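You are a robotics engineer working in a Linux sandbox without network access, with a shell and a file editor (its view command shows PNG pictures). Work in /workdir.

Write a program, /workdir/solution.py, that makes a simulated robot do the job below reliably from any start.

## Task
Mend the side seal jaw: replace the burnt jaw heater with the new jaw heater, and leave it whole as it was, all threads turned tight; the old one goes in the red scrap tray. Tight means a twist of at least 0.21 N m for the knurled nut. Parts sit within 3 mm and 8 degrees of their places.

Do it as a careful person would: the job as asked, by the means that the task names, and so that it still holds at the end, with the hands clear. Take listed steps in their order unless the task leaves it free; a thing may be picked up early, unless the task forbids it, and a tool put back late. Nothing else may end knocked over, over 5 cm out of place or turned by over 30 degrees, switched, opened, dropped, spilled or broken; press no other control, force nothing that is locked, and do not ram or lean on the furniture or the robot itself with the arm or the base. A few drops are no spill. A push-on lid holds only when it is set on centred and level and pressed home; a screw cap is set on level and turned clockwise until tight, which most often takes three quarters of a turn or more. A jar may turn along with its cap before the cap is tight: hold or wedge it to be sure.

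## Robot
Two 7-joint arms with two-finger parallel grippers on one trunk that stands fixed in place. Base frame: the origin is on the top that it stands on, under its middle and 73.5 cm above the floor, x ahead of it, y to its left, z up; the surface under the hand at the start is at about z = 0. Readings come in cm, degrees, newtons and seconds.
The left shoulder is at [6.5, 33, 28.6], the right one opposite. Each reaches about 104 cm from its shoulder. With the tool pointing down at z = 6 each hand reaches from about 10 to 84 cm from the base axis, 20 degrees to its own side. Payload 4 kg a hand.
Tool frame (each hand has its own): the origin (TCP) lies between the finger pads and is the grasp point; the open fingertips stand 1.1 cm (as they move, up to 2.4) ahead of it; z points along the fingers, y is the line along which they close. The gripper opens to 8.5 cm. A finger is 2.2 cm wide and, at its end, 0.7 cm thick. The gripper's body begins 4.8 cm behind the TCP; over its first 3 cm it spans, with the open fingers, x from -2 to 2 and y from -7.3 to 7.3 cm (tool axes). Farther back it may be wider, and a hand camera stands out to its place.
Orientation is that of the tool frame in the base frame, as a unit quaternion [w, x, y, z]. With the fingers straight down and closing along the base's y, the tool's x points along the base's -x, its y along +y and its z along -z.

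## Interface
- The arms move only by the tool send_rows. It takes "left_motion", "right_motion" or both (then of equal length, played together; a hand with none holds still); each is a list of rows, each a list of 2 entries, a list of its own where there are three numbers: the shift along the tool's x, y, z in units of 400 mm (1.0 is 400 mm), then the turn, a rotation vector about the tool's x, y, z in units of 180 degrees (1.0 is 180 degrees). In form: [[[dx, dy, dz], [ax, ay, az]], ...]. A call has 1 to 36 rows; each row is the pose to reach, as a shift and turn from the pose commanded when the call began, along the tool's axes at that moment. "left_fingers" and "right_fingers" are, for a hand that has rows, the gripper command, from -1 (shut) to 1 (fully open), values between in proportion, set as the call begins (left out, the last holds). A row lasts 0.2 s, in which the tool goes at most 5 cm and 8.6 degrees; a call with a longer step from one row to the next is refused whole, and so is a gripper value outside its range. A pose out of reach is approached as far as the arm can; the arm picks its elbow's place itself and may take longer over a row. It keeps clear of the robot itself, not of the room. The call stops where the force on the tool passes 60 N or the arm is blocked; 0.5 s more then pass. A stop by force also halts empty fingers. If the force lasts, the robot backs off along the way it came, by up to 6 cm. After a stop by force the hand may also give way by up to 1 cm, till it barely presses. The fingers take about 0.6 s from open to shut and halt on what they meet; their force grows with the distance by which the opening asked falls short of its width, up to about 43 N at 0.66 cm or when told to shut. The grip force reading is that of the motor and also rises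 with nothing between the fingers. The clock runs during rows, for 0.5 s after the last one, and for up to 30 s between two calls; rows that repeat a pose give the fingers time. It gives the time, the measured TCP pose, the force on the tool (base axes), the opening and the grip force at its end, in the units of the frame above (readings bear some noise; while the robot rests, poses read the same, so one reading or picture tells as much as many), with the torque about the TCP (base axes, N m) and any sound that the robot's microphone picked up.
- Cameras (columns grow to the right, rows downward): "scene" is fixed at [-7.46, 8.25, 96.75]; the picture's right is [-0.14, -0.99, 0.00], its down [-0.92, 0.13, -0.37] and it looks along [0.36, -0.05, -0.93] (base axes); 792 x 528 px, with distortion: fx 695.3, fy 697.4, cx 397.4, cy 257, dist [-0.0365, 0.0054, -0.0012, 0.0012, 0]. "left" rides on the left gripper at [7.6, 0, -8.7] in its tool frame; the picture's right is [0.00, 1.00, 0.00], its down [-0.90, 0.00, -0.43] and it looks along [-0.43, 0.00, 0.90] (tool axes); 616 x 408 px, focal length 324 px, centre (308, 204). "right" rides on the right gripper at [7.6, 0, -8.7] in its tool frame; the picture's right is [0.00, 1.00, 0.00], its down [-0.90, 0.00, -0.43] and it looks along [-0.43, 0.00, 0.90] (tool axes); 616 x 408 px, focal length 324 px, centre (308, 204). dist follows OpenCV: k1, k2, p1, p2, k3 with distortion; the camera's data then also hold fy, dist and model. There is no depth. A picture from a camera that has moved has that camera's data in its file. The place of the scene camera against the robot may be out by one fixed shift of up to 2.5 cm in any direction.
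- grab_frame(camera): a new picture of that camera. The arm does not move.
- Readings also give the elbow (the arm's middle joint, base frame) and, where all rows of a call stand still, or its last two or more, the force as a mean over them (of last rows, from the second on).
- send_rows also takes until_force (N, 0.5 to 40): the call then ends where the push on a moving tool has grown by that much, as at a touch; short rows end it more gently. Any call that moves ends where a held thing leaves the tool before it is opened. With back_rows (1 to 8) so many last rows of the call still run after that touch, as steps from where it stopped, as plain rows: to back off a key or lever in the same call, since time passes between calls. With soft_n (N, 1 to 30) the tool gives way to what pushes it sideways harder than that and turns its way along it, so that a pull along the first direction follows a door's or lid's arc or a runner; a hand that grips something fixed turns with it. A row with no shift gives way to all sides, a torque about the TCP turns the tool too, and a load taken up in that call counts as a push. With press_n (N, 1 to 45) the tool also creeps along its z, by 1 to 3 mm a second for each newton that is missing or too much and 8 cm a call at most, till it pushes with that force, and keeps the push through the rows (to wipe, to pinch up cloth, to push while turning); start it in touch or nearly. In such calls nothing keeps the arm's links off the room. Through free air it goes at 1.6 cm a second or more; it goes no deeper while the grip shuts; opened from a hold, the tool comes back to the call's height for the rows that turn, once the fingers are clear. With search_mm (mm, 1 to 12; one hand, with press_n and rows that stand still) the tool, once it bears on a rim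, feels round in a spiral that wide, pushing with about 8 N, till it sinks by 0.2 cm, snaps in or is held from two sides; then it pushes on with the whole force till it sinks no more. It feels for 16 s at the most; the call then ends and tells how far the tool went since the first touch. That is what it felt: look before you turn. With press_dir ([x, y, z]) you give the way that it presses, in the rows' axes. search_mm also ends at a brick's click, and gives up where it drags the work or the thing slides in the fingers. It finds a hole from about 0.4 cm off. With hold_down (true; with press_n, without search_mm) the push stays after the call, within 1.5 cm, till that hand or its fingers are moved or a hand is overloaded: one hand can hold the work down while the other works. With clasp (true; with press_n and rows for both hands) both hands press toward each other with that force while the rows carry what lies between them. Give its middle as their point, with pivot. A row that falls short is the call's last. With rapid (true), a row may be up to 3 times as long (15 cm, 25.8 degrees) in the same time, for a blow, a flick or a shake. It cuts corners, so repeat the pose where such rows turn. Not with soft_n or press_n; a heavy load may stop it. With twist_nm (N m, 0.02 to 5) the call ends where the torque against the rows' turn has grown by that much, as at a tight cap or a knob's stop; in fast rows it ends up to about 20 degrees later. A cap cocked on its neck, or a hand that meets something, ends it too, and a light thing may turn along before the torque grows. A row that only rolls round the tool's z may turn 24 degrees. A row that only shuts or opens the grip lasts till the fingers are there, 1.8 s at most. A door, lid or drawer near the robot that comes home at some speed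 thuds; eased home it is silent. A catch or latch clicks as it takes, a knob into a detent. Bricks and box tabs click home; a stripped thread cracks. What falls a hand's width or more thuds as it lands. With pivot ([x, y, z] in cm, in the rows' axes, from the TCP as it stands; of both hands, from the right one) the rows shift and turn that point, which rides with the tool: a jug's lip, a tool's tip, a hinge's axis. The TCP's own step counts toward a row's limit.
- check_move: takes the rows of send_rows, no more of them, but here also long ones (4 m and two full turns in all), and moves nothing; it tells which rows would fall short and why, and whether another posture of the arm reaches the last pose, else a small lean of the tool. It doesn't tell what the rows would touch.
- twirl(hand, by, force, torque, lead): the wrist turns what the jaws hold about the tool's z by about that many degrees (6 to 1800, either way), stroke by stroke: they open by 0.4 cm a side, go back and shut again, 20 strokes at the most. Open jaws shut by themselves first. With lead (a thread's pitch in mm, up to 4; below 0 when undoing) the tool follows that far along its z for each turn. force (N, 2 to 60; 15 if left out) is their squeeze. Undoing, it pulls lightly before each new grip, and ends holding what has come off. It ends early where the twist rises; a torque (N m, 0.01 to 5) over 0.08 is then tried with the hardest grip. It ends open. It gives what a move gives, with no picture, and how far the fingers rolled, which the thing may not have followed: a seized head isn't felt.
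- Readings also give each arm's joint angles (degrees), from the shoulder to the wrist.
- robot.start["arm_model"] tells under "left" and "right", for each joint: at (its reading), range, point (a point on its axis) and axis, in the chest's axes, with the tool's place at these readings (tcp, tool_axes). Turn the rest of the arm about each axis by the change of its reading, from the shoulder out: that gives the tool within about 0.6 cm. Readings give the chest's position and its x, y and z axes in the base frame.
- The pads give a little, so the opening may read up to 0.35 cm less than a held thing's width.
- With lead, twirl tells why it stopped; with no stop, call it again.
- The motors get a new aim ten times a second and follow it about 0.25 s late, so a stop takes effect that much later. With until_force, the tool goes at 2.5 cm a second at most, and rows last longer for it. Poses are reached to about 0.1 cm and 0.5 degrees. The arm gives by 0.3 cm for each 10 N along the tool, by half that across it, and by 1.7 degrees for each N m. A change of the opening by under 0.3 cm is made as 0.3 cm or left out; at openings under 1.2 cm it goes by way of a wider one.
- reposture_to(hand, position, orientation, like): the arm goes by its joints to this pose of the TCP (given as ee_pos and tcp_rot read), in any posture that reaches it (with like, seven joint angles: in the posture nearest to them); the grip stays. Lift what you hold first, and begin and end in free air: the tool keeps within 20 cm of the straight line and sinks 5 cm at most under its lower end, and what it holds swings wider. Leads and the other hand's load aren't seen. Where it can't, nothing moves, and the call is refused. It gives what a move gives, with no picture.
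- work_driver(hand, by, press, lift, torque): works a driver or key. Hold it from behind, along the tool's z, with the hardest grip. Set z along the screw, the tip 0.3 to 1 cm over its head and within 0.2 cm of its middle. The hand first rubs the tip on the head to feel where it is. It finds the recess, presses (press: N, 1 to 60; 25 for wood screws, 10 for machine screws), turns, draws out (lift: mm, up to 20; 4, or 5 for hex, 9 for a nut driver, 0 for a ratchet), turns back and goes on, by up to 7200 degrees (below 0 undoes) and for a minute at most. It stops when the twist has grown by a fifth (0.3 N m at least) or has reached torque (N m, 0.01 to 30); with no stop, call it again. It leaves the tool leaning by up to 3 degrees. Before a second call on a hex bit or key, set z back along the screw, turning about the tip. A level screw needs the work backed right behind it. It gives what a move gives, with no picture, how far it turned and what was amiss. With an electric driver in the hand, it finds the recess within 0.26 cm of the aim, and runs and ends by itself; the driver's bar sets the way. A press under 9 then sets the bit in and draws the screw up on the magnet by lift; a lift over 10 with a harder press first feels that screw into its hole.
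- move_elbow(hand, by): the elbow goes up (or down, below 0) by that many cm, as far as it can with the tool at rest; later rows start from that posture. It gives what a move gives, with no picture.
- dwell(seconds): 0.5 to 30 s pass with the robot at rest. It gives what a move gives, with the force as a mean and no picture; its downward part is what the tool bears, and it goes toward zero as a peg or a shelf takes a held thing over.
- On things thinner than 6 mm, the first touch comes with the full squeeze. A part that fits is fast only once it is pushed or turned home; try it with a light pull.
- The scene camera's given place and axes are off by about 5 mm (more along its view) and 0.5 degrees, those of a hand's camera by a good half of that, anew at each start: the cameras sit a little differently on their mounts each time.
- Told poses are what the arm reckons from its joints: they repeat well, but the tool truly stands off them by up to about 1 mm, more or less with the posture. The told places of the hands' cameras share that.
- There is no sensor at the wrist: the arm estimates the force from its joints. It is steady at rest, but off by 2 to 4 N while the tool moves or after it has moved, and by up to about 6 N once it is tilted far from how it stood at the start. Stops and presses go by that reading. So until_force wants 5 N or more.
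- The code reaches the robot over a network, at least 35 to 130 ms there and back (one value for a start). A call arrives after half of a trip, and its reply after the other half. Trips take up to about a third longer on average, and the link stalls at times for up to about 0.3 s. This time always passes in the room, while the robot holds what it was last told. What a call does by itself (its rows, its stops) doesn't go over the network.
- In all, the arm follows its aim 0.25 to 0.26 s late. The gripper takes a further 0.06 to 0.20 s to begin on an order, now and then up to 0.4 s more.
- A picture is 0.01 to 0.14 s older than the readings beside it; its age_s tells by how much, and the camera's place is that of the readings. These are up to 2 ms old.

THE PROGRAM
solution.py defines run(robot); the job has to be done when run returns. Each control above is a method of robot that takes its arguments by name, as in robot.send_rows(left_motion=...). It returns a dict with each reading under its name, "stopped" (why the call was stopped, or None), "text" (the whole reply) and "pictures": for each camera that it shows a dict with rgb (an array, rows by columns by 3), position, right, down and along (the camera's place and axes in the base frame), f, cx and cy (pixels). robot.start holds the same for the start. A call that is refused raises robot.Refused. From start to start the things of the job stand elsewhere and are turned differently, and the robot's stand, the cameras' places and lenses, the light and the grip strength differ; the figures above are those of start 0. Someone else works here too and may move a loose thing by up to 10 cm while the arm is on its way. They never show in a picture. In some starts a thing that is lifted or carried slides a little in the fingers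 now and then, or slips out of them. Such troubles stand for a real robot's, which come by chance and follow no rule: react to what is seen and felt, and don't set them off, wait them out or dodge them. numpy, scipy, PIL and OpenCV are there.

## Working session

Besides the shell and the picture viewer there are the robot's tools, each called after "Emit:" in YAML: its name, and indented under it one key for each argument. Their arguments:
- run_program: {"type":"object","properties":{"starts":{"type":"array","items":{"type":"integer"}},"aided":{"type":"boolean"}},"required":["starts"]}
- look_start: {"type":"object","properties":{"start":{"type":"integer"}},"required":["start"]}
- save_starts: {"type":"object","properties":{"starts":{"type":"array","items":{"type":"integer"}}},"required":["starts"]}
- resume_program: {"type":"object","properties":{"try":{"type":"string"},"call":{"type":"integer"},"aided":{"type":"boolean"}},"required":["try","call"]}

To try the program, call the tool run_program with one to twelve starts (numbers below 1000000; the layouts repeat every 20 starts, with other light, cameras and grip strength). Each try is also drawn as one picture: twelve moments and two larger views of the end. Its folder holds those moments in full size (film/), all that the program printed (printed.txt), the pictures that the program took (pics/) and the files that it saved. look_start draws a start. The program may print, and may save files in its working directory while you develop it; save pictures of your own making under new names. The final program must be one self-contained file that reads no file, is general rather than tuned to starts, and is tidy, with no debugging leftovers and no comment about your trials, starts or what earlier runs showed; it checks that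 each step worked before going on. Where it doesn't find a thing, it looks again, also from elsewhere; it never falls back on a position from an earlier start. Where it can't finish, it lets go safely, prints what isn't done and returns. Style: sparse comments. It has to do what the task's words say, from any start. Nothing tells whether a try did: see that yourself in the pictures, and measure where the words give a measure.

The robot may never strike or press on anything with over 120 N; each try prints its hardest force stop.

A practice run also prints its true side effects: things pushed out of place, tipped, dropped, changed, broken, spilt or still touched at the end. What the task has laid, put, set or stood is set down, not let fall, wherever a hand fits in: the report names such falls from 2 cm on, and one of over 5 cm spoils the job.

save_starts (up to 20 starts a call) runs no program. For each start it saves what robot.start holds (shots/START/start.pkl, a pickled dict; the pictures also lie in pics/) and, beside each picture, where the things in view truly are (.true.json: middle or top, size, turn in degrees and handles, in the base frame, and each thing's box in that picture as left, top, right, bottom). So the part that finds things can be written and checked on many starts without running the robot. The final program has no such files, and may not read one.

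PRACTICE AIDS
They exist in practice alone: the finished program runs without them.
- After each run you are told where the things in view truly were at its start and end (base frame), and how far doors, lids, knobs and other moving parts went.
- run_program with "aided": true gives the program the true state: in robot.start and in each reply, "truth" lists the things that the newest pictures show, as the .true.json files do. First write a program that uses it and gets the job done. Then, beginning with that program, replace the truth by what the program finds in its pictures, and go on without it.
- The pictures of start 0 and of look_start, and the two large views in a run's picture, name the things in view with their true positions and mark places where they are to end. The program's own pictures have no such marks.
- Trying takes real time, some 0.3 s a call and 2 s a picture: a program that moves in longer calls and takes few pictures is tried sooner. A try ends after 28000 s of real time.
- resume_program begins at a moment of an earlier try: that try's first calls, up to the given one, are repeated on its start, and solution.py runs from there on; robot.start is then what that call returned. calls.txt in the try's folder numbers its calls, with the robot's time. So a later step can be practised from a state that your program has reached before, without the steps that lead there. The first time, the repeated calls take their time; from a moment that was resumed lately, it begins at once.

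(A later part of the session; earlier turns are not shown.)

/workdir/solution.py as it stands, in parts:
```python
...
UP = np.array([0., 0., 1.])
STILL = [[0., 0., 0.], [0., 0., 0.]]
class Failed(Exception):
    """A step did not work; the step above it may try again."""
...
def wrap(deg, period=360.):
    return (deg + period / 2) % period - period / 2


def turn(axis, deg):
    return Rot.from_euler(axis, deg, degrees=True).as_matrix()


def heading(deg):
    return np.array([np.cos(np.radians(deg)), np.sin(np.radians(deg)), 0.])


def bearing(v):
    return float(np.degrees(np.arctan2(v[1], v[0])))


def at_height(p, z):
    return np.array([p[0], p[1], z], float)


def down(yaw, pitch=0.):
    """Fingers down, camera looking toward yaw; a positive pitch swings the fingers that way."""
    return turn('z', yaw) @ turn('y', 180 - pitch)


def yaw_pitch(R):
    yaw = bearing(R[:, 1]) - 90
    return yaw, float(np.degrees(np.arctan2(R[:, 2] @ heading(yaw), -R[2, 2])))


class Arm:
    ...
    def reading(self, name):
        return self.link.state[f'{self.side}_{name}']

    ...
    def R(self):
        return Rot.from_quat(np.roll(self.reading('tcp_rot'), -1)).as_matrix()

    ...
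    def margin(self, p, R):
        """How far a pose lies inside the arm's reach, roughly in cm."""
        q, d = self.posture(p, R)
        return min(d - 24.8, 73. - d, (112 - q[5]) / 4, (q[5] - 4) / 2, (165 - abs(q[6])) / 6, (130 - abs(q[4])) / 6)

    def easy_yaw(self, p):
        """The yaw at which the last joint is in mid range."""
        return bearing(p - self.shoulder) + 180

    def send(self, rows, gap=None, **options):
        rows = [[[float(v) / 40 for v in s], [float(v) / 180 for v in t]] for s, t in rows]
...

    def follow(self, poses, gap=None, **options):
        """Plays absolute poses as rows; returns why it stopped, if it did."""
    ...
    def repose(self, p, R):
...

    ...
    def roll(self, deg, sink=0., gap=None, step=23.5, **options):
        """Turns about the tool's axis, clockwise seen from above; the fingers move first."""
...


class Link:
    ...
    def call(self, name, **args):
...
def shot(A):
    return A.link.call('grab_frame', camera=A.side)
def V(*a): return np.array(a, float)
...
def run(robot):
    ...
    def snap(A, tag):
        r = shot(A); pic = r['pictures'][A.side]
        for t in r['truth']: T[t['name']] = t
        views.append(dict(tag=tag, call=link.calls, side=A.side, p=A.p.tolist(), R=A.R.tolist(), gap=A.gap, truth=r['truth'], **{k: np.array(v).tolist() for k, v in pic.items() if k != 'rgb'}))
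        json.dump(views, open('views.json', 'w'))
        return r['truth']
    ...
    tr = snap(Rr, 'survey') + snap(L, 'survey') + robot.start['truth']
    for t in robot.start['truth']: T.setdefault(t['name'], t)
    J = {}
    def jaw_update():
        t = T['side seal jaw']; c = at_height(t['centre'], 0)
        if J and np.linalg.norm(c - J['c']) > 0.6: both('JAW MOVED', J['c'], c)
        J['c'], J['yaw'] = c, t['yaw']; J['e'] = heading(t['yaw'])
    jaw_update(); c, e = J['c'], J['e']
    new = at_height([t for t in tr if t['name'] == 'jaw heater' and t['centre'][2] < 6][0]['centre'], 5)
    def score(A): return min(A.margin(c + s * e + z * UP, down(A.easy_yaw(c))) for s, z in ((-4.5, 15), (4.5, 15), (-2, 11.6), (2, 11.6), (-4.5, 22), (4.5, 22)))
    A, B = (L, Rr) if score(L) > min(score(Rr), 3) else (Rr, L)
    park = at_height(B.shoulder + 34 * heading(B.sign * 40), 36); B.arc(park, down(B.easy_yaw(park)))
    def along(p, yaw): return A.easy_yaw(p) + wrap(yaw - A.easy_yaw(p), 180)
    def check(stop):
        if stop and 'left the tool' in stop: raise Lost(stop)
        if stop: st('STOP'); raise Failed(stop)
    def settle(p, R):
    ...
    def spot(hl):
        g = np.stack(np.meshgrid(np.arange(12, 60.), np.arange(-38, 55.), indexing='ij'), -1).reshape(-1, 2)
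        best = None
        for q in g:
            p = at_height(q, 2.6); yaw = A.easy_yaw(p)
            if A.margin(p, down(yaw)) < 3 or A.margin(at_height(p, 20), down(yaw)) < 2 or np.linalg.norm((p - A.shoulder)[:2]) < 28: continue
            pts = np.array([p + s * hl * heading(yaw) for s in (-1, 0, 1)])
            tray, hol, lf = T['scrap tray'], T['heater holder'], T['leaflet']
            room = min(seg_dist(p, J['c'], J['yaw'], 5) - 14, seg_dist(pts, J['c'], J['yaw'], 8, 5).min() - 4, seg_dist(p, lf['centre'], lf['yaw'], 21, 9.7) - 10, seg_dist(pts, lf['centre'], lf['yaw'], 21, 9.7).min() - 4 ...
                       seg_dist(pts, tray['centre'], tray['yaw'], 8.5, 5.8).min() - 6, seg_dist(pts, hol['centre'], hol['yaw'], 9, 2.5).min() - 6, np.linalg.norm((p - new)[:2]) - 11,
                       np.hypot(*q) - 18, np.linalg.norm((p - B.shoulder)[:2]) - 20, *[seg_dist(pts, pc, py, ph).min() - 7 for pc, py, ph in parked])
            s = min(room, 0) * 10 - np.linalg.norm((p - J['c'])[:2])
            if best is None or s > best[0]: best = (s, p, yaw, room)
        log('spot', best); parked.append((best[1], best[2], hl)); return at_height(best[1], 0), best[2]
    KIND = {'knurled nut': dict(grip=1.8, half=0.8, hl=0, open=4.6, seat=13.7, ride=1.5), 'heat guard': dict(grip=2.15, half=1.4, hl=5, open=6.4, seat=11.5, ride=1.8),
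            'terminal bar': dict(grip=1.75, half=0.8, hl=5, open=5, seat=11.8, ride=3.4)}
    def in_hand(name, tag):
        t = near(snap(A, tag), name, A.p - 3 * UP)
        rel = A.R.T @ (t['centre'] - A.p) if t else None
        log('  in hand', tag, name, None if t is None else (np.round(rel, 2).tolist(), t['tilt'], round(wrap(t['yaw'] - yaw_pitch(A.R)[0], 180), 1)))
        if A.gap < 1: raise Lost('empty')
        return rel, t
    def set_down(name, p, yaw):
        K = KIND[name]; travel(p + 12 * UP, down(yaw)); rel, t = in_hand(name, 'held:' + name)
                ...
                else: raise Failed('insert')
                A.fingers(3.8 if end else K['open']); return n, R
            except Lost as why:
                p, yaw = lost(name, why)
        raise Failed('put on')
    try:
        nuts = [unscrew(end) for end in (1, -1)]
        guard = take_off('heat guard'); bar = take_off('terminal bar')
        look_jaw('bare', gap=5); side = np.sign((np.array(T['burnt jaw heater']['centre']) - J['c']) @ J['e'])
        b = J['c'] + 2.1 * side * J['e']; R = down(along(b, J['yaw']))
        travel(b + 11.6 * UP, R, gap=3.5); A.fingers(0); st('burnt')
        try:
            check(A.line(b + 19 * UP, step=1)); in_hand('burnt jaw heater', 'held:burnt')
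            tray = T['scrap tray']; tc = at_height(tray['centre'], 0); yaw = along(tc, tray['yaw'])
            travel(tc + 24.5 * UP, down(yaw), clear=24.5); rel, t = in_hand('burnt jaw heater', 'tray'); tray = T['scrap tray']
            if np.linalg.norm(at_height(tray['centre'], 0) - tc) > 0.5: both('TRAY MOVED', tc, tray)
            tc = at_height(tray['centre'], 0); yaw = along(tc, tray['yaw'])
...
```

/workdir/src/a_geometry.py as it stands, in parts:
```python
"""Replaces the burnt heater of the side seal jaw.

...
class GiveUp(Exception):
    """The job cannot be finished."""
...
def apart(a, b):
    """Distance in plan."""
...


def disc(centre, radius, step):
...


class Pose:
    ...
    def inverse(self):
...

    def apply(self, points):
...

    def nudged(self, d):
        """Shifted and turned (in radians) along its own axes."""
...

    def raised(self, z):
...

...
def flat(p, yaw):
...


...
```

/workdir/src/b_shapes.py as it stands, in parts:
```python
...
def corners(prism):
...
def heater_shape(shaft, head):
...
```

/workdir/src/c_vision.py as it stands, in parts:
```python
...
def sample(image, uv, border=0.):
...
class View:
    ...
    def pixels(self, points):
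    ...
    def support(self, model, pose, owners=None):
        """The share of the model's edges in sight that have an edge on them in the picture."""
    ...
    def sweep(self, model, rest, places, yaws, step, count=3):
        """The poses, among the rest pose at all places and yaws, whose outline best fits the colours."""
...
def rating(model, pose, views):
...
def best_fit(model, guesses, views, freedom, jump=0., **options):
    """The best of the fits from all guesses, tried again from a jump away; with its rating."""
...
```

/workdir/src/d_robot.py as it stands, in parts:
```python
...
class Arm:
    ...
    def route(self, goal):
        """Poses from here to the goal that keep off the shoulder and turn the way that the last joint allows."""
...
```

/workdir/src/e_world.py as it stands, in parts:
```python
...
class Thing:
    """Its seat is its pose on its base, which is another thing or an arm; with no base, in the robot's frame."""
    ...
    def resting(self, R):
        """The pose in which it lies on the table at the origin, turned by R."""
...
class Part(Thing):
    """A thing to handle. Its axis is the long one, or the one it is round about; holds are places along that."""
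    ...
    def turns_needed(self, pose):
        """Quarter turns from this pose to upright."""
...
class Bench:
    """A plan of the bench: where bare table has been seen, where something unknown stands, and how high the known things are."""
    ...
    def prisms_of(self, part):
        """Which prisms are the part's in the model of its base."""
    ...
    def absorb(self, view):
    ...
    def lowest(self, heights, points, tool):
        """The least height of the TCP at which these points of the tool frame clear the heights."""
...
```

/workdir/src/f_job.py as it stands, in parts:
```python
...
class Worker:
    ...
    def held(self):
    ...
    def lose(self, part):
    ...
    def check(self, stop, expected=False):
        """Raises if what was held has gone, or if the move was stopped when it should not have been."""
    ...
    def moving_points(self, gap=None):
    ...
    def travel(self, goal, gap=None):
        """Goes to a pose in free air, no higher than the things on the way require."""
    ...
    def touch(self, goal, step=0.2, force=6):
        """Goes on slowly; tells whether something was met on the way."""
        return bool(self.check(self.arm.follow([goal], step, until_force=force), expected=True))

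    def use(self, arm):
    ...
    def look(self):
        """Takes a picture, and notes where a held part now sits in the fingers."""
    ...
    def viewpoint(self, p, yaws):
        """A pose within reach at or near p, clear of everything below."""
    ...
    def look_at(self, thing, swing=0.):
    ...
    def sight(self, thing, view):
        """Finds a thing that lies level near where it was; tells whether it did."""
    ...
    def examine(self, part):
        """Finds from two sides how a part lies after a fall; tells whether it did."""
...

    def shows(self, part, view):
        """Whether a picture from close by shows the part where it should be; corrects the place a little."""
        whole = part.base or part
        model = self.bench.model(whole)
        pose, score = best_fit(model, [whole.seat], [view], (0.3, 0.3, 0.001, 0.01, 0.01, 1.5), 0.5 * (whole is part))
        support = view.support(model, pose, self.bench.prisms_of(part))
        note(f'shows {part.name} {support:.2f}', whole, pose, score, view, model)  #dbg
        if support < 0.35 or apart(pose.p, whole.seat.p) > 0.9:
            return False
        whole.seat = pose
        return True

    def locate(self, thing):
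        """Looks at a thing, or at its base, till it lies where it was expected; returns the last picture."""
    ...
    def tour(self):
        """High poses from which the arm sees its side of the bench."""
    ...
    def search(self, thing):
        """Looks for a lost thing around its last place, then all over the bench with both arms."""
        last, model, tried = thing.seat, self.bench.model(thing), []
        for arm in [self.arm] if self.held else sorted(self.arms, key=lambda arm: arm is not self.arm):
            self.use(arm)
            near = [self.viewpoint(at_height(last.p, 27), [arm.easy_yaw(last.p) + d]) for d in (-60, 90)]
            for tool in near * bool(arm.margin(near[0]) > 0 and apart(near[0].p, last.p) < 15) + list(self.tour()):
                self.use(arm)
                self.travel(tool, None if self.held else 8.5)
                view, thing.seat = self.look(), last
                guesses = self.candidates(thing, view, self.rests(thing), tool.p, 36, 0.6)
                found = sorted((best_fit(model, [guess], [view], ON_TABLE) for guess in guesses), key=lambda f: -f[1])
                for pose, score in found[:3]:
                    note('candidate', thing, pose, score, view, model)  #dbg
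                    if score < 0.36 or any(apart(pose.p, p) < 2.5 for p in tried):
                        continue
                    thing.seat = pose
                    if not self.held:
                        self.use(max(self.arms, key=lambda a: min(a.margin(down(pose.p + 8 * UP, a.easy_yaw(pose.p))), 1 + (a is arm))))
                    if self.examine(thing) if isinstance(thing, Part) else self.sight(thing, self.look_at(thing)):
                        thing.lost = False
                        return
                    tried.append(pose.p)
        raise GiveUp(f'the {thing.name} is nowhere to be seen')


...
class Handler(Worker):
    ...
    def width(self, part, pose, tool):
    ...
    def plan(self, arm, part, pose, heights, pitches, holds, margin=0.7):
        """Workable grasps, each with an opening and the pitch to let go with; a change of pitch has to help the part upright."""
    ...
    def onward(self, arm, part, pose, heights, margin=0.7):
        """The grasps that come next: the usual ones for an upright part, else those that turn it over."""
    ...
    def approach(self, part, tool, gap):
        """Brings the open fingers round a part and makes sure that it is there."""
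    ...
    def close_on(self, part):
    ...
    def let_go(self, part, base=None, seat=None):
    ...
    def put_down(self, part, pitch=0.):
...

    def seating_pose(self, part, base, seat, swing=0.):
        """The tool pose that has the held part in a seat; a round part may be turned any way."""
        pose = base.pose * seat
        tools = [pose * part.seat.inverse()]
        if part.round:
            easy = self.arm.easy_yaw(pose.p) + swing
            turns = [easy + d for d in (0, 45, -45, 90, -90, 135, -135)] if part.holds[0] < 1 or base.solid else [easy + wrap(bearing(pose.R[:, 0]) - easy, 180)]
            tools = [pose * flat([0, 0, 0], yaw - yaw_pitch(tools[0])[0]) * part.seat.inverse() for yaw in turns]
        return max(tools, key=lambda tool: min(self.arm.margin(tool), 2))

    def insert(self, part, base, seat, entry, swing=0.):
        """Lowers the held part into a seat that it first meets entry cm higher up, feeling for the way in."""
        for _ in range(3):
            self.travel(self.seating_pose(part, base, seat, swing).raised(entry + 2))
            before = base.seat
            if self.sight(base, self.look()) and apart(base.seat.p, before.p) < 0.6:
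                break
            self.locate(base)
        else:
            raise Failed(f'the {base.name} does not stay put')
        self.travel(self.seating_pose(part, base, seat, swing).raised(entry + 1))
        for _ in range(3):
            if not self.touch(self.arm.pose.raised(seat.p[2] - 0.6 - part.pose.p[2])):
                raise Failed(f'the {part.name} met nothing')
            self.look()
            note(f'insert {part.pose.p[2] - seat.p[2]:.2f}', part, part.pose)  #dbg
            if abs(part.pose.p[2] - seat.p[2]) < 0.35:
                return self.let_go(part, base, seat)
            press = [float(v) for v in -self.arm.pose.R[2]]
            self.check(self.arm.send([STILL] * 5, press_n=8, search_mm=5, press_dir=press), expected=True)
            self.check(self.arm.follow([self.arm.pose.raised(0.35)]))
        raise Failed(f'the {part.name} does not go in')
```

```bash
cd /workdir/src; python3 - <<'EOF'
s = open('f_job.py').read()
s = s[:s.index("    def seating_pose(")] + '''    def seating_pose(self, part, base, seat, yaws):
        """The tool pose that has the held part in a seat; a round part takes the first of the yaws that is in easy reach."""
        pose, grip = base.pose * seat, part.seat.inverse()
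        tools = [pose * flat([0, 0, 0], yaw - yaw_pitch(pose * grip)[0]) * grip for yaw in yaws] if part.round else [pose * grip]
        return max(tools, key=lambda tool: min(self.arm.margin(tool), 2))

    def hover(self, base, where):
        """Takes the held part to a pose that depends on where a thing stands, and makes sure that it still stands there."""
        for _ in range(3):
            self.travel(where())
            before = base.seat
            if not self.sight(base, self.look()):
                self.locate(base)
            elif apart(base.seat.p, before.p) < 0.6:
                return
        raise Failed(f'the {base.name} does not stay put')

    def insert(self, part, base, seat, entry, yaws):
        """Lowers the held part into a seat that it first meets entry cm higher up, feeling for the way in."""
        self.hover(base, lambda: self.seating_pose(part, base, seat, yaws()).raised(entry + 2))
        for attempt in range(6):
            if attempt % 2 == 0:
                self.check(self.arm.follow([self.arm.pose.raised(max(0, seat.p[2] + entry + 1 - part.pose.p[2]))], 1))
                self.travel(self.seating_pose(part, base, seat, yaws()).raised(entry + 1))
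            else:
                self.check(self.arm.send([STILL] * 5, press_n=8, search_mm=5, press_dir=list(-self.arm.pose.R[2])), expected=True)
            if not self.touch(self.arm.pose.raised(seat.p[2] - 0.7 - part.pose.p[2])):
                raise Failed(f'the {part.name} met nothing')
            self.look()
            note(f'insert {attempt} {part.pose.p[2] - seat.p[2]:.2f}', part, part.pose)  #dbg
            if abs(part.pose.p[2] - seat.p[2]) < 0.35:
                return self.let_go(part, base, seat)
        raise Failed(f'the {part.name} does not go in')


'''
s = s.replace("""        last, model, tried = thing.seat, self.bench.model(thing), []
""", """        last, model, tried = thing.seat, self.bench.model(thing), []
        if isinstance(thing, Part):
            thing.seat = Pose(at_height(last.p, self.bench.lowest(self.bench.heights(), model.points, last)), last.R)
            if self.examine(thing):
                thing.lost = False
                return
""")
open('f_job.py', 'w').write(s)
EOF
cat > g_mend.py <<'EOF'
# ---------------------------------------------------------------- the job

class Mender(Handler):
    STROKES, THREAD = 15, 0.6

    def __init__(self, robot):
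        upright, over, sides = np.eye(3), turn('x', 180), (turn('x', 90), turn('x', -90))
        lying = (turn('y', 90), turn('y', -90))
        self.jaw, self.holder, self.tray = Thing('jaw', JAW), Thing('heater holder', HOLDER), Thing('scrap tray', TRAY, TRAY_WALLS)
        self.nuts = [Part(f'{which} nut', NUT, 2, (0,), (upright, over, *sides), Pose([x, 0, 13.7]), 0.9)
                     for which, x in (('first', STUD), ('second', -STUD))]
        self.guard = Part('heat guard', GUARD, 0, (0, 3.5, -3.5), (upright, over, *sides), Pose([0, 0, 11.5]), 1.8)
        self.bar = Part('terminal bar', BAR, 0, (0, 3.5, -3.5), (upright, *sides), Pose([0, 0, 11.8]), 3.4)
        self.burnt, self.sound, self.new = (Part(name, heater_shape('steel', 'white'), 2, (2.65, 0, -2.5), lying, Pose([x, 0, 7.2]), 6.1)
                                            for name, x in (('burnt heater', BORE), ('sound heater', -BORE), ('new heater', 0)))
        parts = [*self.nuts, self.guard, self.bar, self.burnt, self.sound]
        for part in parts:
            part.base, part.seat = self.jaw, part.home
        for nut in self.nuts:
            nut.engaged = self.STROKES
        self.socket = Pose([SOCKET, 0, 5])
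        self.new.base, self.new.seat = self.holder, self.socket
        super().__init__(robot, [self.jaw, self.holder, self.tray, self.new] + parts)

    def overview(self):
        """Pictures of the bench from high up, by both hands."""
        waiting = [(self.arms[1], (45, -18, 38)), (self.arms[0], (42, 20, 38))] * 2
        while waiting:
            arm, p = waiting.pop(0)
            try:
                arm.follow([arm.pose.raised(max(0, 37 - arm.pose.p[2]))], gap=8.5)
                arm.repose(down(p, 180))
            except Failed:
                continue
            waiting = [entry for entry in waiting if entry[0] is not arm]
            yield arm.view()
        for self.arm in self.arms:
            for tool in self.tour():
                self.arm.follow(self.arm.route(tool)[1:])
                yield self.arm.view()
            self.arm.follow(self.arm.route(next(itertools.islice(self.tour(), 3, None)))[1:])

    def survey(self):
        views, scores = [], {thing: 0. for thing in (self.jaw, self.holder, self.tray)}
        for view in self.overview():
            views.append(view)
            for thing in scores:
                model = self.bench.model(thing)
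                guesses = view.sweep(model, Pose(), disc([40, 0], 55, 0.8), np.arange(0, 360 if thing is self.holder else 180, 10.), 0.8)
                pose, score = best_fit(model, guesses, [view], ON_TABLE, 1.2)
                note('survey', thing, pose, score, view, model)  #dbg
                if score > scores[thing]:
                    thing.seat, scores[thing] = pose, score
            if len(views) > 1 and min(scores.values()) > (0.66 if len(views) < 8 else 0.55):
                break
        if min(scores.values()) < 0.5:
            raise GiveUp(f'the {min(scores, key=scores.get).name} is nowhere to be seen')
        for view in views:
            self.bench.absorb(view)

        def ease(arm):
            spots = [self.jaw.pose.apply(np.array([s * x, 0, z])) for s in (1, -1) for x, z in ((STUD, 15), (STUD, 22), (BORE, 11.6))]
            return min(arm.margin(down(p, arm.easy_yaw(p))) for p in spots)
        if ease(self.arms[0]) < min(ease(self.arms[1]), 3):
            self.arms.reverse()
        self.arm = self.arms[1]
        self.use(self.arms[0])

    def calibrate(self):
        """Finds how the camera sits on the hand from pictures of the jaw taken from several sides."""
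        arm, model, views = self.arm, self.bench.model(self.jaw), []
        for swing, z in ((0, 29), (-70, 21), (70, 21), (0, 21)):
            p = at_height(self.jaw.pose.p, z)
            self.travel(self.viewpoint(p, [arm.easy_yaw(p) + swing]), 8.5)
            views.append(self.look())
            if len(views) == 1 and not self.sight(self.jaw, views[0]):
                self.locate(self.jaw)
        for x, y in itertools.product((0, 0.5, -0.5), repeat=2):
            for view in views:
                view.camera = view.told
            pose = fit(model, self.jaw.seat.nudged([x, y, 0, 0, 0, 0]), views, ON_TABLE, (10, 8, 6, 4, 3, 2, 2), mount_freedom=(0.4,) * 3 + (0.5,) * 3)
            note('calibrate', self.jaw, pose, min(rating(model, pose, [view]) for view in views), views[-1], model)  #dbg
            if min(rating(model, pose, [view]) for view in views) > 0.6:
                self.jaw.seat, arm.mount = pose, views[0].told.inverse() * views[0].camera
                return
        raise Failed('the pictures of the jaw do not agree')

    def fell_into_seat(self, part):
        """Whether a part that slipped over one of its seats went in by itself."""
        last = part.seat
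        for base, seat in [(self.jaw, self.loose_seat(part))] + [(self.holder, self.socket)] * (part is self.new):
            if apart((base.pose * seat).p, last.p) < 1.5:
                part.base, part.seat, part.lost = base, seat, False
                if self.shows(part, self.look_at(base), 0.55):
                    return True
                part.base, part.seat, part.lost = None, last, True
        return False

    def loose_seat(self, part):
        return part.home.raised(self.THREAD * (1 - part.engaged / self.STROKES) * (part in self.nuts))

    def find(self, part):
        if not (part.lost and self.fell_into_seat(part)):
            self.locate(part)

    def improve(self, part, turn_over=True):
        """One move toward upright and within reach for a part that lies awkwardly."""
        heights = self.bench.heights(0.5, part)
        for arm in self.arms:
            moves = self.plan(arm, part, part.pose, heights, [(p, p) for p in (0, -30, 25, -55)], part.holds)
            if turn_over and part.level and part.turns_needed(part.pose):
                moves = itertools.chain(self.onward(arm, part, part.pose, heights), moves)
            for tool, gap, release in moves:
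                self.use(arm)
                self.approach(part, tool, gap)
                self.close_on(part)
                return self.set_aside(part, release)
        raise GiveUp(f'the fingers cannot get at the {part.name}')

    def set_aside(self, part, pitch=None):
        pitch = yaw_pitch(self.arm.pose)[1] if pitch is None else pitch
        hanging = (down([0, 0, 0], 0, pitch) * part.seat).R[2, 2] > 0.8
        if part is self.new and hanging:
            easy = self.arm.easy_yaw(self.holder.pose.p)
            self.insert(part, self.holder, self.socket, 2.6, lambda: easy + np.array([0, 45, -45, 90, -90, 135, -135]))
        else:
            self.put_down(part, pitch)

    def usual_grasp(self, part):
        """The grasp from above by which the main arm takes a part, once the part has been made ready for it."""
        main = self.arms[0]
        for _ in range(8):
            self.find(part)
            if part.base is self.jaw or part is self.burnt and part.base is None:
                break
            if part.turns_needed(part.pose) == 0 and (part.base or part.level):
                heights = self.bench.heights(0.5, part) * (part.base is None)
                options = list(self.onward(main, part, part.pose, heights))
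                if options:
                    self.use(main)
                    home = self.jaw.pose * part.home * part.pose.inverse()
                    return max(options, key=lambda o: o[1] > 0 and (part.round or min(main.margin(home * o[0]), 2)))[:2]
            self.improve(part)
        else:
            raise Failed(f'the {part.name} stays awkward')
        self.use(main)
        if part.base is None:
            for tool, gap, _ in self.plan(main, part, part.pose, self.bench.heights(0.5, part), [(p, p) for p in (0, -30, 25, -55)], part.holds):
                return tool, gap
            self.improve(part, False)
            raise Failed(f'the {part.name} had to be fetched')
        p, easy = part.pose.p + (part.holds[0] + 1.75) * UP, main.easy_yaw(part.pose.p)
        tool = down(p, easy - 75 if part in self.nuts else easy + wrap(bearing(self.jaw.pose.R[:, 0]) - easy, 180))
        return tool, self.width(part, part.pose, tool) + (1.1 if part in self.nuts else 2)

    def take(self, part):
        if self.held:
            axis = self.held.seat.R[:, self.held.axis]
            if self.held is part and (part is self.burnt or part.seat.R[2, 2] < -0.97 and self.arm is self.arms[0]):
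                return
            self.set_aside(self.held)
        self.approach(part, *self.usual_grasp(part))
        if part in self.nuts and part.base is self.jaw:
            self.unscrew(part)
        else:
            self.close_on(part)

    def stroke(self, nut, deg, grip):
        way = int(np.sign(deg))
        self.check(self.arm.roll(deg, way * self.THREAD / self.STROKES, grip))
        nut.engaged += way
        nut.seat = self.loose_seat(nut)
        self.check(self.arm.roll(-deg, gap=3.8))

    def unscrew(self, nut):
        for _ in range(5):
            while nut.engaged > 0:
                self.stroke(nut, -150, 2.1)
            self.check(self.arm.roll(-75, gap=2.1))
            self.close_on(nut)
            gripping = self.arm.pose
            if not self.touch(gripping.raised(1), 0.25, 8):
                nut.jammed = False
                return
            self.arm.follow([gripping])
            self.let_go(nut, self.jaw, self.loose_seat(nut))
            self.check(self.arm.roll(75))
            nut.engaged = 2
        raise Failed(f'the {nut.name} does not come off')

    def take_off(self, part):
        for _ in range(3):
            if part.base is not None:
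                self.take(part)
                self.put_down(part)
            self.find(part)
            if part.base is None and not (part.level and part.seat.p[2] < 1.6 and part.turns_needed(part.pose) == 0):
                self.usual_grasp(part)
            if part.base is None and part.seat.p[2] < 3:
                return self.use(self.arms[0])
            if part.base is None:
                self.improve(part)
        raise Failed(f'the {part.name} is not out of the way')

    def tell_heaters_apart(self):
        view = self.locate(self.jaw)
        ring = corners(rod(1.1, 3.64, 3.64)[0])
        light = [np.median(sample(view.light, view.pixels(part.pose.apply(ring))[None])) for part in (self.burnt, self.sound)]
        note(f'heads {light}', self.jaw, self.jaw.pose)  #dbg
        if min(light) > 0.75 * max(light):
            raise Failed('the heaters look alike')
        if light[0] > light[1]:
            self.burnt.home, self.sound.home = self.sound.home, self.burnt.home
        self.burnt.seat, self.sound.seat, self.new.home = self.burnt.home, self.sound.home, self.burnt.home
        self.burnt.shape = heater_shape('dark', 'dark')
        self.bench.models.clear()

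    def in_tray(self, part):
        return not part.lost and part.base is None and (np.abs(self.tray.pose.inverse().apply(part.pose.p)) < [7, 4.6, 3.5]).all()

    def tray_pose(self, part):
        """The tool pose that brings the held heater lowest into the tray, with its tip toward one end."""
        options, heights, points = [], self.bench.heights(0.5), self.moving_points(3.4)
        for yaw, pitch in itertools.product(bearing(self.tray.pose.R[:, 0]) + np.array([0, 180]), (0, -30, 30, -45)):
            tool = down([0, 0, 0], yaw, pitch)
            tip, axis = (tool * part.seat).apply(-4.3 * UP), (tool * part.seat).R[:, 2]
            tool.p = self.tray.pose.p - tip - 3.8 * heading(bearing(axis))
            tool.p[2] = self.bench.lowest(heights, points, tool)
            if axis[2] < 0.9:
                options.append(((tool * part.seat).p[2] + 10 * max(0, 1.5 - self.arm.margin(tool)), tool))
        return min(options, key=lambda option: option[0])[1]

    def scrap(self, part):
        for _ in range(3):
            if part.base is None:
                self.find(part)
            if self.in_tray(part):
                return self.use(self.arms[0])
            self.take(part)
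            self.hover(self.tray, lambda: self.viewpoint(self.tray.pose.p + 18 * UP, [yaw_pitch(self.tray_pose(part))[0]]))
            tool = self.tray_pose(part)
            self.travel(tool.raised(2))
            self.touch(tool.raised(-0.8))
            self.let_go(part)
            rest = part.resting(turn('z', bearing(part.seat.R[:, 2])) @ turn('y', 90))
            part.seat, part.level = Pose(at_height(self.tray.pose.p, 0.4) + rest.p, rest.R), False
            self.check(self.arm.follow([self.arm.pose.raised(7)], 1.5))
        raise Failed(f'the {part.name} is not in the tray')

    def install(self, part):
        if part.lost:
            self.find(part)
        if part.base is not self.jaw or part.jammed:
            self.take(part)
            if part in self.nuts:
                yaws = lambda: [self.arm.easy_yaw((self.jaw.pose * part.home).p) + 72]
            else:
                yaws = lambda: [self.arm.easy_yaw(self.jaw.pose.p) + wrap(bearing(self.jaw.pose.R[:, 0]) - self.arm.easy_yaw(self.jaw.pose.p), 180)]
            self.insert(part, self.jaw, self.loose_seat(part), part.entry, yaws)
        if part in self.nuts:
            self.tighten(part)
        height = self.height_on_jaw(part)
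        note(f'height {height:.2f}', self.jaw, self.jaw.pose)  #dbg
        if not abs(height - part.home.p[2]) < 0.35:
            part.jammed = True
            raise Failed(f'the {part.name} is not down in its place')

    def height_on_jaw(self, part):
        """Measures how high a part sits on the jaw; takes it for lost if it is not there."""
        view, found = self.locate(self.jaw), []
        seat = part.seat
        for z in (0, 0.6, 1.2):
            pose = fit(self.bench.model(part), part.pose.raised(z), [view], (0.03, 0.03, 0.5, 0.01, 0.01, 0.5), (5, 3, 2))
            found.append((view.support(self.bench.model(part), pose), pose.p[2]))
        note(f'heights {np.round(found, 2).tolist()} {view.support(self.bench.model(self.jaw), self.jaw.pose, self.bench.prisms_of(part)):.2f}', self.jaw, self.jaw.pose)  #dbg
        if max(found)[0] < 0.2:
            self.lose(part)
            raise Failed(f'the {part.name} is not on the jaw')
        return max(found)[1]

    def tighten(self, nut):
        for attempt in range(7):
            tool = down(nut.pose.p + 1.75 * UP, self.arm.easy_yaw(nut.pose.p) + 72)
            if apart(self.arm.pose.p, tool.p) > 0.7 or abs(self.arm.pose.p[2] - tool.p[2]) > 1.6:
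                self.locate(self.jaw)
                self.approach(nut, down(nut.pose.p + 1.75 * UP, yaw_pitch(tool)[0]), 3.8)
            else:
                self.check(self.arm.follow([Pose(tool.p, self.arm.pose.R)], gap=3.8))
                self.check(self.arm.roll(wrap(yaw_pitch(self.arm.pose)[0] - yaw_pitch(tool)[0])))
            while nut.engaged < self.STROKES:
                self.stroke(nut, 142, 2.5)
            stop = self.link.call('twirl', hand=self.arm.side, by=140, force=25, torque=0.4, lead=1)['stopped']
            if stop and ('rose' in stop or 'too hard' in stop):
                return
        nut.jammed = True
        raise Failed(f'the {nut.name} does not get tight')

    def withdraw(self):
        """Puts down what is held, opens and lifts the hand clear."""
        self.link.max_clock, self.link.max_calls = self.link.state['clock'] + 300, self.link.calls + 100
        try:
            if self.held:
                self.set_aside(self.held)
        except (Failed, GiveUp):
            if self.held:
                self.touch(Pose(at_height(self.arm.pose.p, 2), self.arm.pose.R), 0.5)
                self.let_go(self.held)
        self.arm.follow([self.arm.pose.raised(max(0, 33 - self.arm.pose.p[2]))], 2)

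    def steps(self):
        steps = [('find the jaw, the heater holder and the tray', self.survey), ('measure the jaw', self.calibrate)]
        steps += [(f'take off the {part.name}', functools.partial(self.take_off, part)) for part in (*self.nuts, self.guard, self.bar)]
        steps += [('pick out the burnt heater', self.tell_heaters_apart), ('scrap the burnt heater', functools.partial(self.scrap, self.burnt))]
        return steps + [(f'fit the {part.name}', functools.partial(self.install, part)) for part in (self.new, self.bar, self.guard, *self.nuts)]

    def persist(self, step):
        for _ in range(6):
            try:
                return step()
            except Failed as why:
                print(f'{why}; trying again')
                oops(self, why)  #dbg
        raise GiveUp('it fails again and again')


def run(robot):
    mender = Mender(robot)
    todo = mender.steps()
    todo = begin(mender, todo)  #dbg
    try:
        while todo:
            mark(mender, todo)  #dbg
            mender.persist(todo[0][1])
            todo.pop(0)
        print('The heater is replaced and both nuts are tight.')
    except GiveUp as why:
        print(f'Stopped: {why}. Not done: ' + '; '.join(name for name, _ in todo) + '.')
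    mender.withdraw()
EOF
python3 - <<'EOF'
s = open('/workdir/src/f_job.py').read()
s = s.replace("def shows(self, part, view):", "def shows(self, part, view, least=0.35):").replace("if support < 0.35 or", "if support < least or")
open('/workdir/src/f_job.py', 'w').write(s)
EOF
cat > z_debug.py <<'EOF'


import base64, pickle, traceback, time, zlib
LOG = None; TRUTH = {}; JOB = []; RESUME = None; INJECT = []; COUNT = {}
NAMES = {'jaw': 'side seal jaw', 'first nut': 'knurled nut', 'second nut': 'knurled nut', 'burnt heater': 'burnt jaw heater', 'new heater': 'jaw heater', 'sound heater': 'jaw heater'}
def log(*a):
    global LOG
    if LOG is None: LOG = open('log.txt', 'w')
    print(*a, file=LOG, flush=True)
def trace(link, name, args, reply):
    if reply.get('truth') is not None and name == 'grab_frame': TRUTH['now'] = reply['truth']
    if not JOB: return
    arm = JOB[0].arm
    if name == 'grab_frame':
        pic = reply['pictures'][args['camera']]; a = [a for a in JOB[0].arms if a.side == args['camera']][0]
        VIEWS.append(dict(call=link.calls, side=a.side, p=a.pose.p.tolist(), R=a.pose.R.tolist(), gap=a.gap, truth=reply.get('truth'), mount=[a.mount.p.tolist(), a.mount.R.tolist()], step=COUNT.get('step'),
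                          **{k: np.array(v).tolist() for k, v in pic.items() if k != 'rgb'}))
        import json; json.dump(VIEWS, open('views.json', 'w'))
    rows = args.get(arm.side + '_motion')
    if rows and len(rows) == 8 and not reply['stopped'] and abs(rows[-1][1][2]) > 0.7: return
    log(f"  {link.calls} t{reply['clock']} {name} {arm.side[0]} n{len(rows) if rows else ''} {arm.pose.p.tolist()} yp{np.round(yaw_pitch(arm.pose)).tolist()} g{arm.gap} F{arm.reading('ft_force')} J{np.round(arm.reading('joint angles')).astype(int).tolist()}",
        *[k for k in ('until_force', 'search_mm') if k in args], (reply['stopped'] or '')[:150], reply.get('heard') or '', f'view {len(VIEWS) - 1}' if name == 'grab_frame' else '')
VIEWS = []
def note(tag, thing, pose, score=0., view=None, model=None):
    if pose is None: return log(tag, thing.name, None)
    c = [t for t in TRUTH.get('now') or [] if t['name'] == NAMES.get(thing.name, thing.name) and 'centre' in t]; e = ''
    if c:
        t = min(c, key=lambda t: np.linalg.norm(t['centre'] - pose.p)); d = pose.p - t['centre']
        if not isinstance(thing, Part): d[2] = 0
        e = f"err {np.round(d, 2).tolist()} tilt {t['tilt']}" + ('' if thing.round else f" dyaw {wrap(bearing(pose.R[:, 0]) - t['yaw'], 180):.1f}") + (' BIG' if np.linalg.norm(d) > 0.3 else '')
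    log(tag, thing.name, np.round(pose.p, 2).tolist(), f'u {np.round(pose.R[:, 2], 2).tolist()} score {score:.2f}', f'sup {view.support(model, pose):.2f}' if view else '', e)
def dump(job, name):
    link = job.link; models = job.bench.models; cells = job.bench.cells; job.link = None; job.bench.models = {}; job.bench.cells = None
    for a in job.arms: a.link = None
    open(name, 'wb').write(zlib.compress(pickle.dumps(freeze(job))))
    job.link, job.bench.models, job.bench.cells = link, models, cells
    for a in job.arms: a.link = link
def pk(p): return None if p is None else (p.p.tolist(), p.R.tolist())
def freeze(job):
    T = {t.name: dict(base=t.base and getattr(t.base, 'name', None) or t.base and t.base.side, seat=pk(t.seat), level=t.level, lost=t.lost, home=pk(getattr(t, 'home', None)), engaged=getattr(t, 'engaged', 0), dark=t.shape[0][3] == 'dark') for t in job.bench.things}
    return dict(things=T, arms=[(a.side, pk(a.mount)) for a in job.arms], arm=job.arm.side, bare=job.bench.bare.tobytes(), covered=job.bench.covered.tobytes(), step=COUNT.get('step'))
def thaw(job, s):
    by = {a.side: a for a in job.arms}; by.update({t.name: t for t in job.bench.things})
    job.arms = [by[side] for side, _ in s['arms']]; job.arm = by[s['arm']]
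    for side, m in s['arms']: by[side].mount = Pose(*m)
    for n, d in s['things'].items():
        t = by[n]; t.base = by.get(d['base']); t.seat = Pose(*d['seat']); t.level, t.lost = d['level'], d['lost']
        if d['home']: t.home, t.engaged = Pose(*d['home']), d['engaged']
        if d['dark']: t.shape = heater_shape('dark', 'dark')
    for k in ('bare', 'covered'): setattr(job.bench, k, np.frombuffer(s[k], np.uint8).reshape(Bench.SIZE).copy())
def oops(job, why):
    log('OOPS', why, 'call', job.link.calls); log(''.join(traceback.format_exc().splitlines(True)[-9:])); dump(job, f'state_{job.link.calls}.pkl')
def mark(job, todo):
    COUNT['step'] = todo[0][0]; log('STEP', todo[0][0], 'call', job.link.calls, 't', job.link.state['clock'])
    if job.jaw.seat: dump(job, f'state_{job.link.calls}.pkl')
def begin(job, todo):
    JOB.append(job); job.link.max_clock = job.link.state['clock'] + MAX_CLOCK
    if RESUME:
        s = pickle.loads(zlib.decompress(base64.b64decode(RESUME))); thaw(job, s); job.link.calls = RESUME_CALL
        todo = todo[[n for n, _ in todo].index(s['step']):]
    if 'experiment' in globals(): return experiment(job, todo)
    return todo[:STEPS]
MAX_CLOCK, STEPS = 1700, 99
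EOF
cat > /workdir/build.py <<'EOF'
"""build.py final | dev [state.pkl] [extra.py] [NAME=value ...]"""
import sys, glob, base64, re
src = ''.join(open(f).read() for f in sorted(glob.glob('/workdir/src/[a-y]_*.py')))
if sys.argv[1] == 'final':
    src = ''.join(l for l in src.splitlines(True) if not l.rstrip().endswith('#dbg'))
else:
    src += open('/workdir/src/z_debug.py').read()
    for a in sys.argv[2:]:
        if a.endswith('.pkl'): src += f"RESUME = '{base64.b64encode(open(a, 'rb').read()).decode()}'\nRESUME_CALL = {re.findall(r'state_([0-9]+)', a)[0]}\n"
        elif a.endswith('.py'): src += open(a).read()
        else: src += a + '\n'
compile(src, 'solution.py', 'exec'); open('/workdir/solution.py', 'w').write(src); print(len(src.splitlines()), 'lines')
EOF
cd /workdir; python3 build.py dev; python3 -m pyflakes solution.py 2>&1 | head
```

```text
1394 lines
python3.13: No module named pyflakes
```

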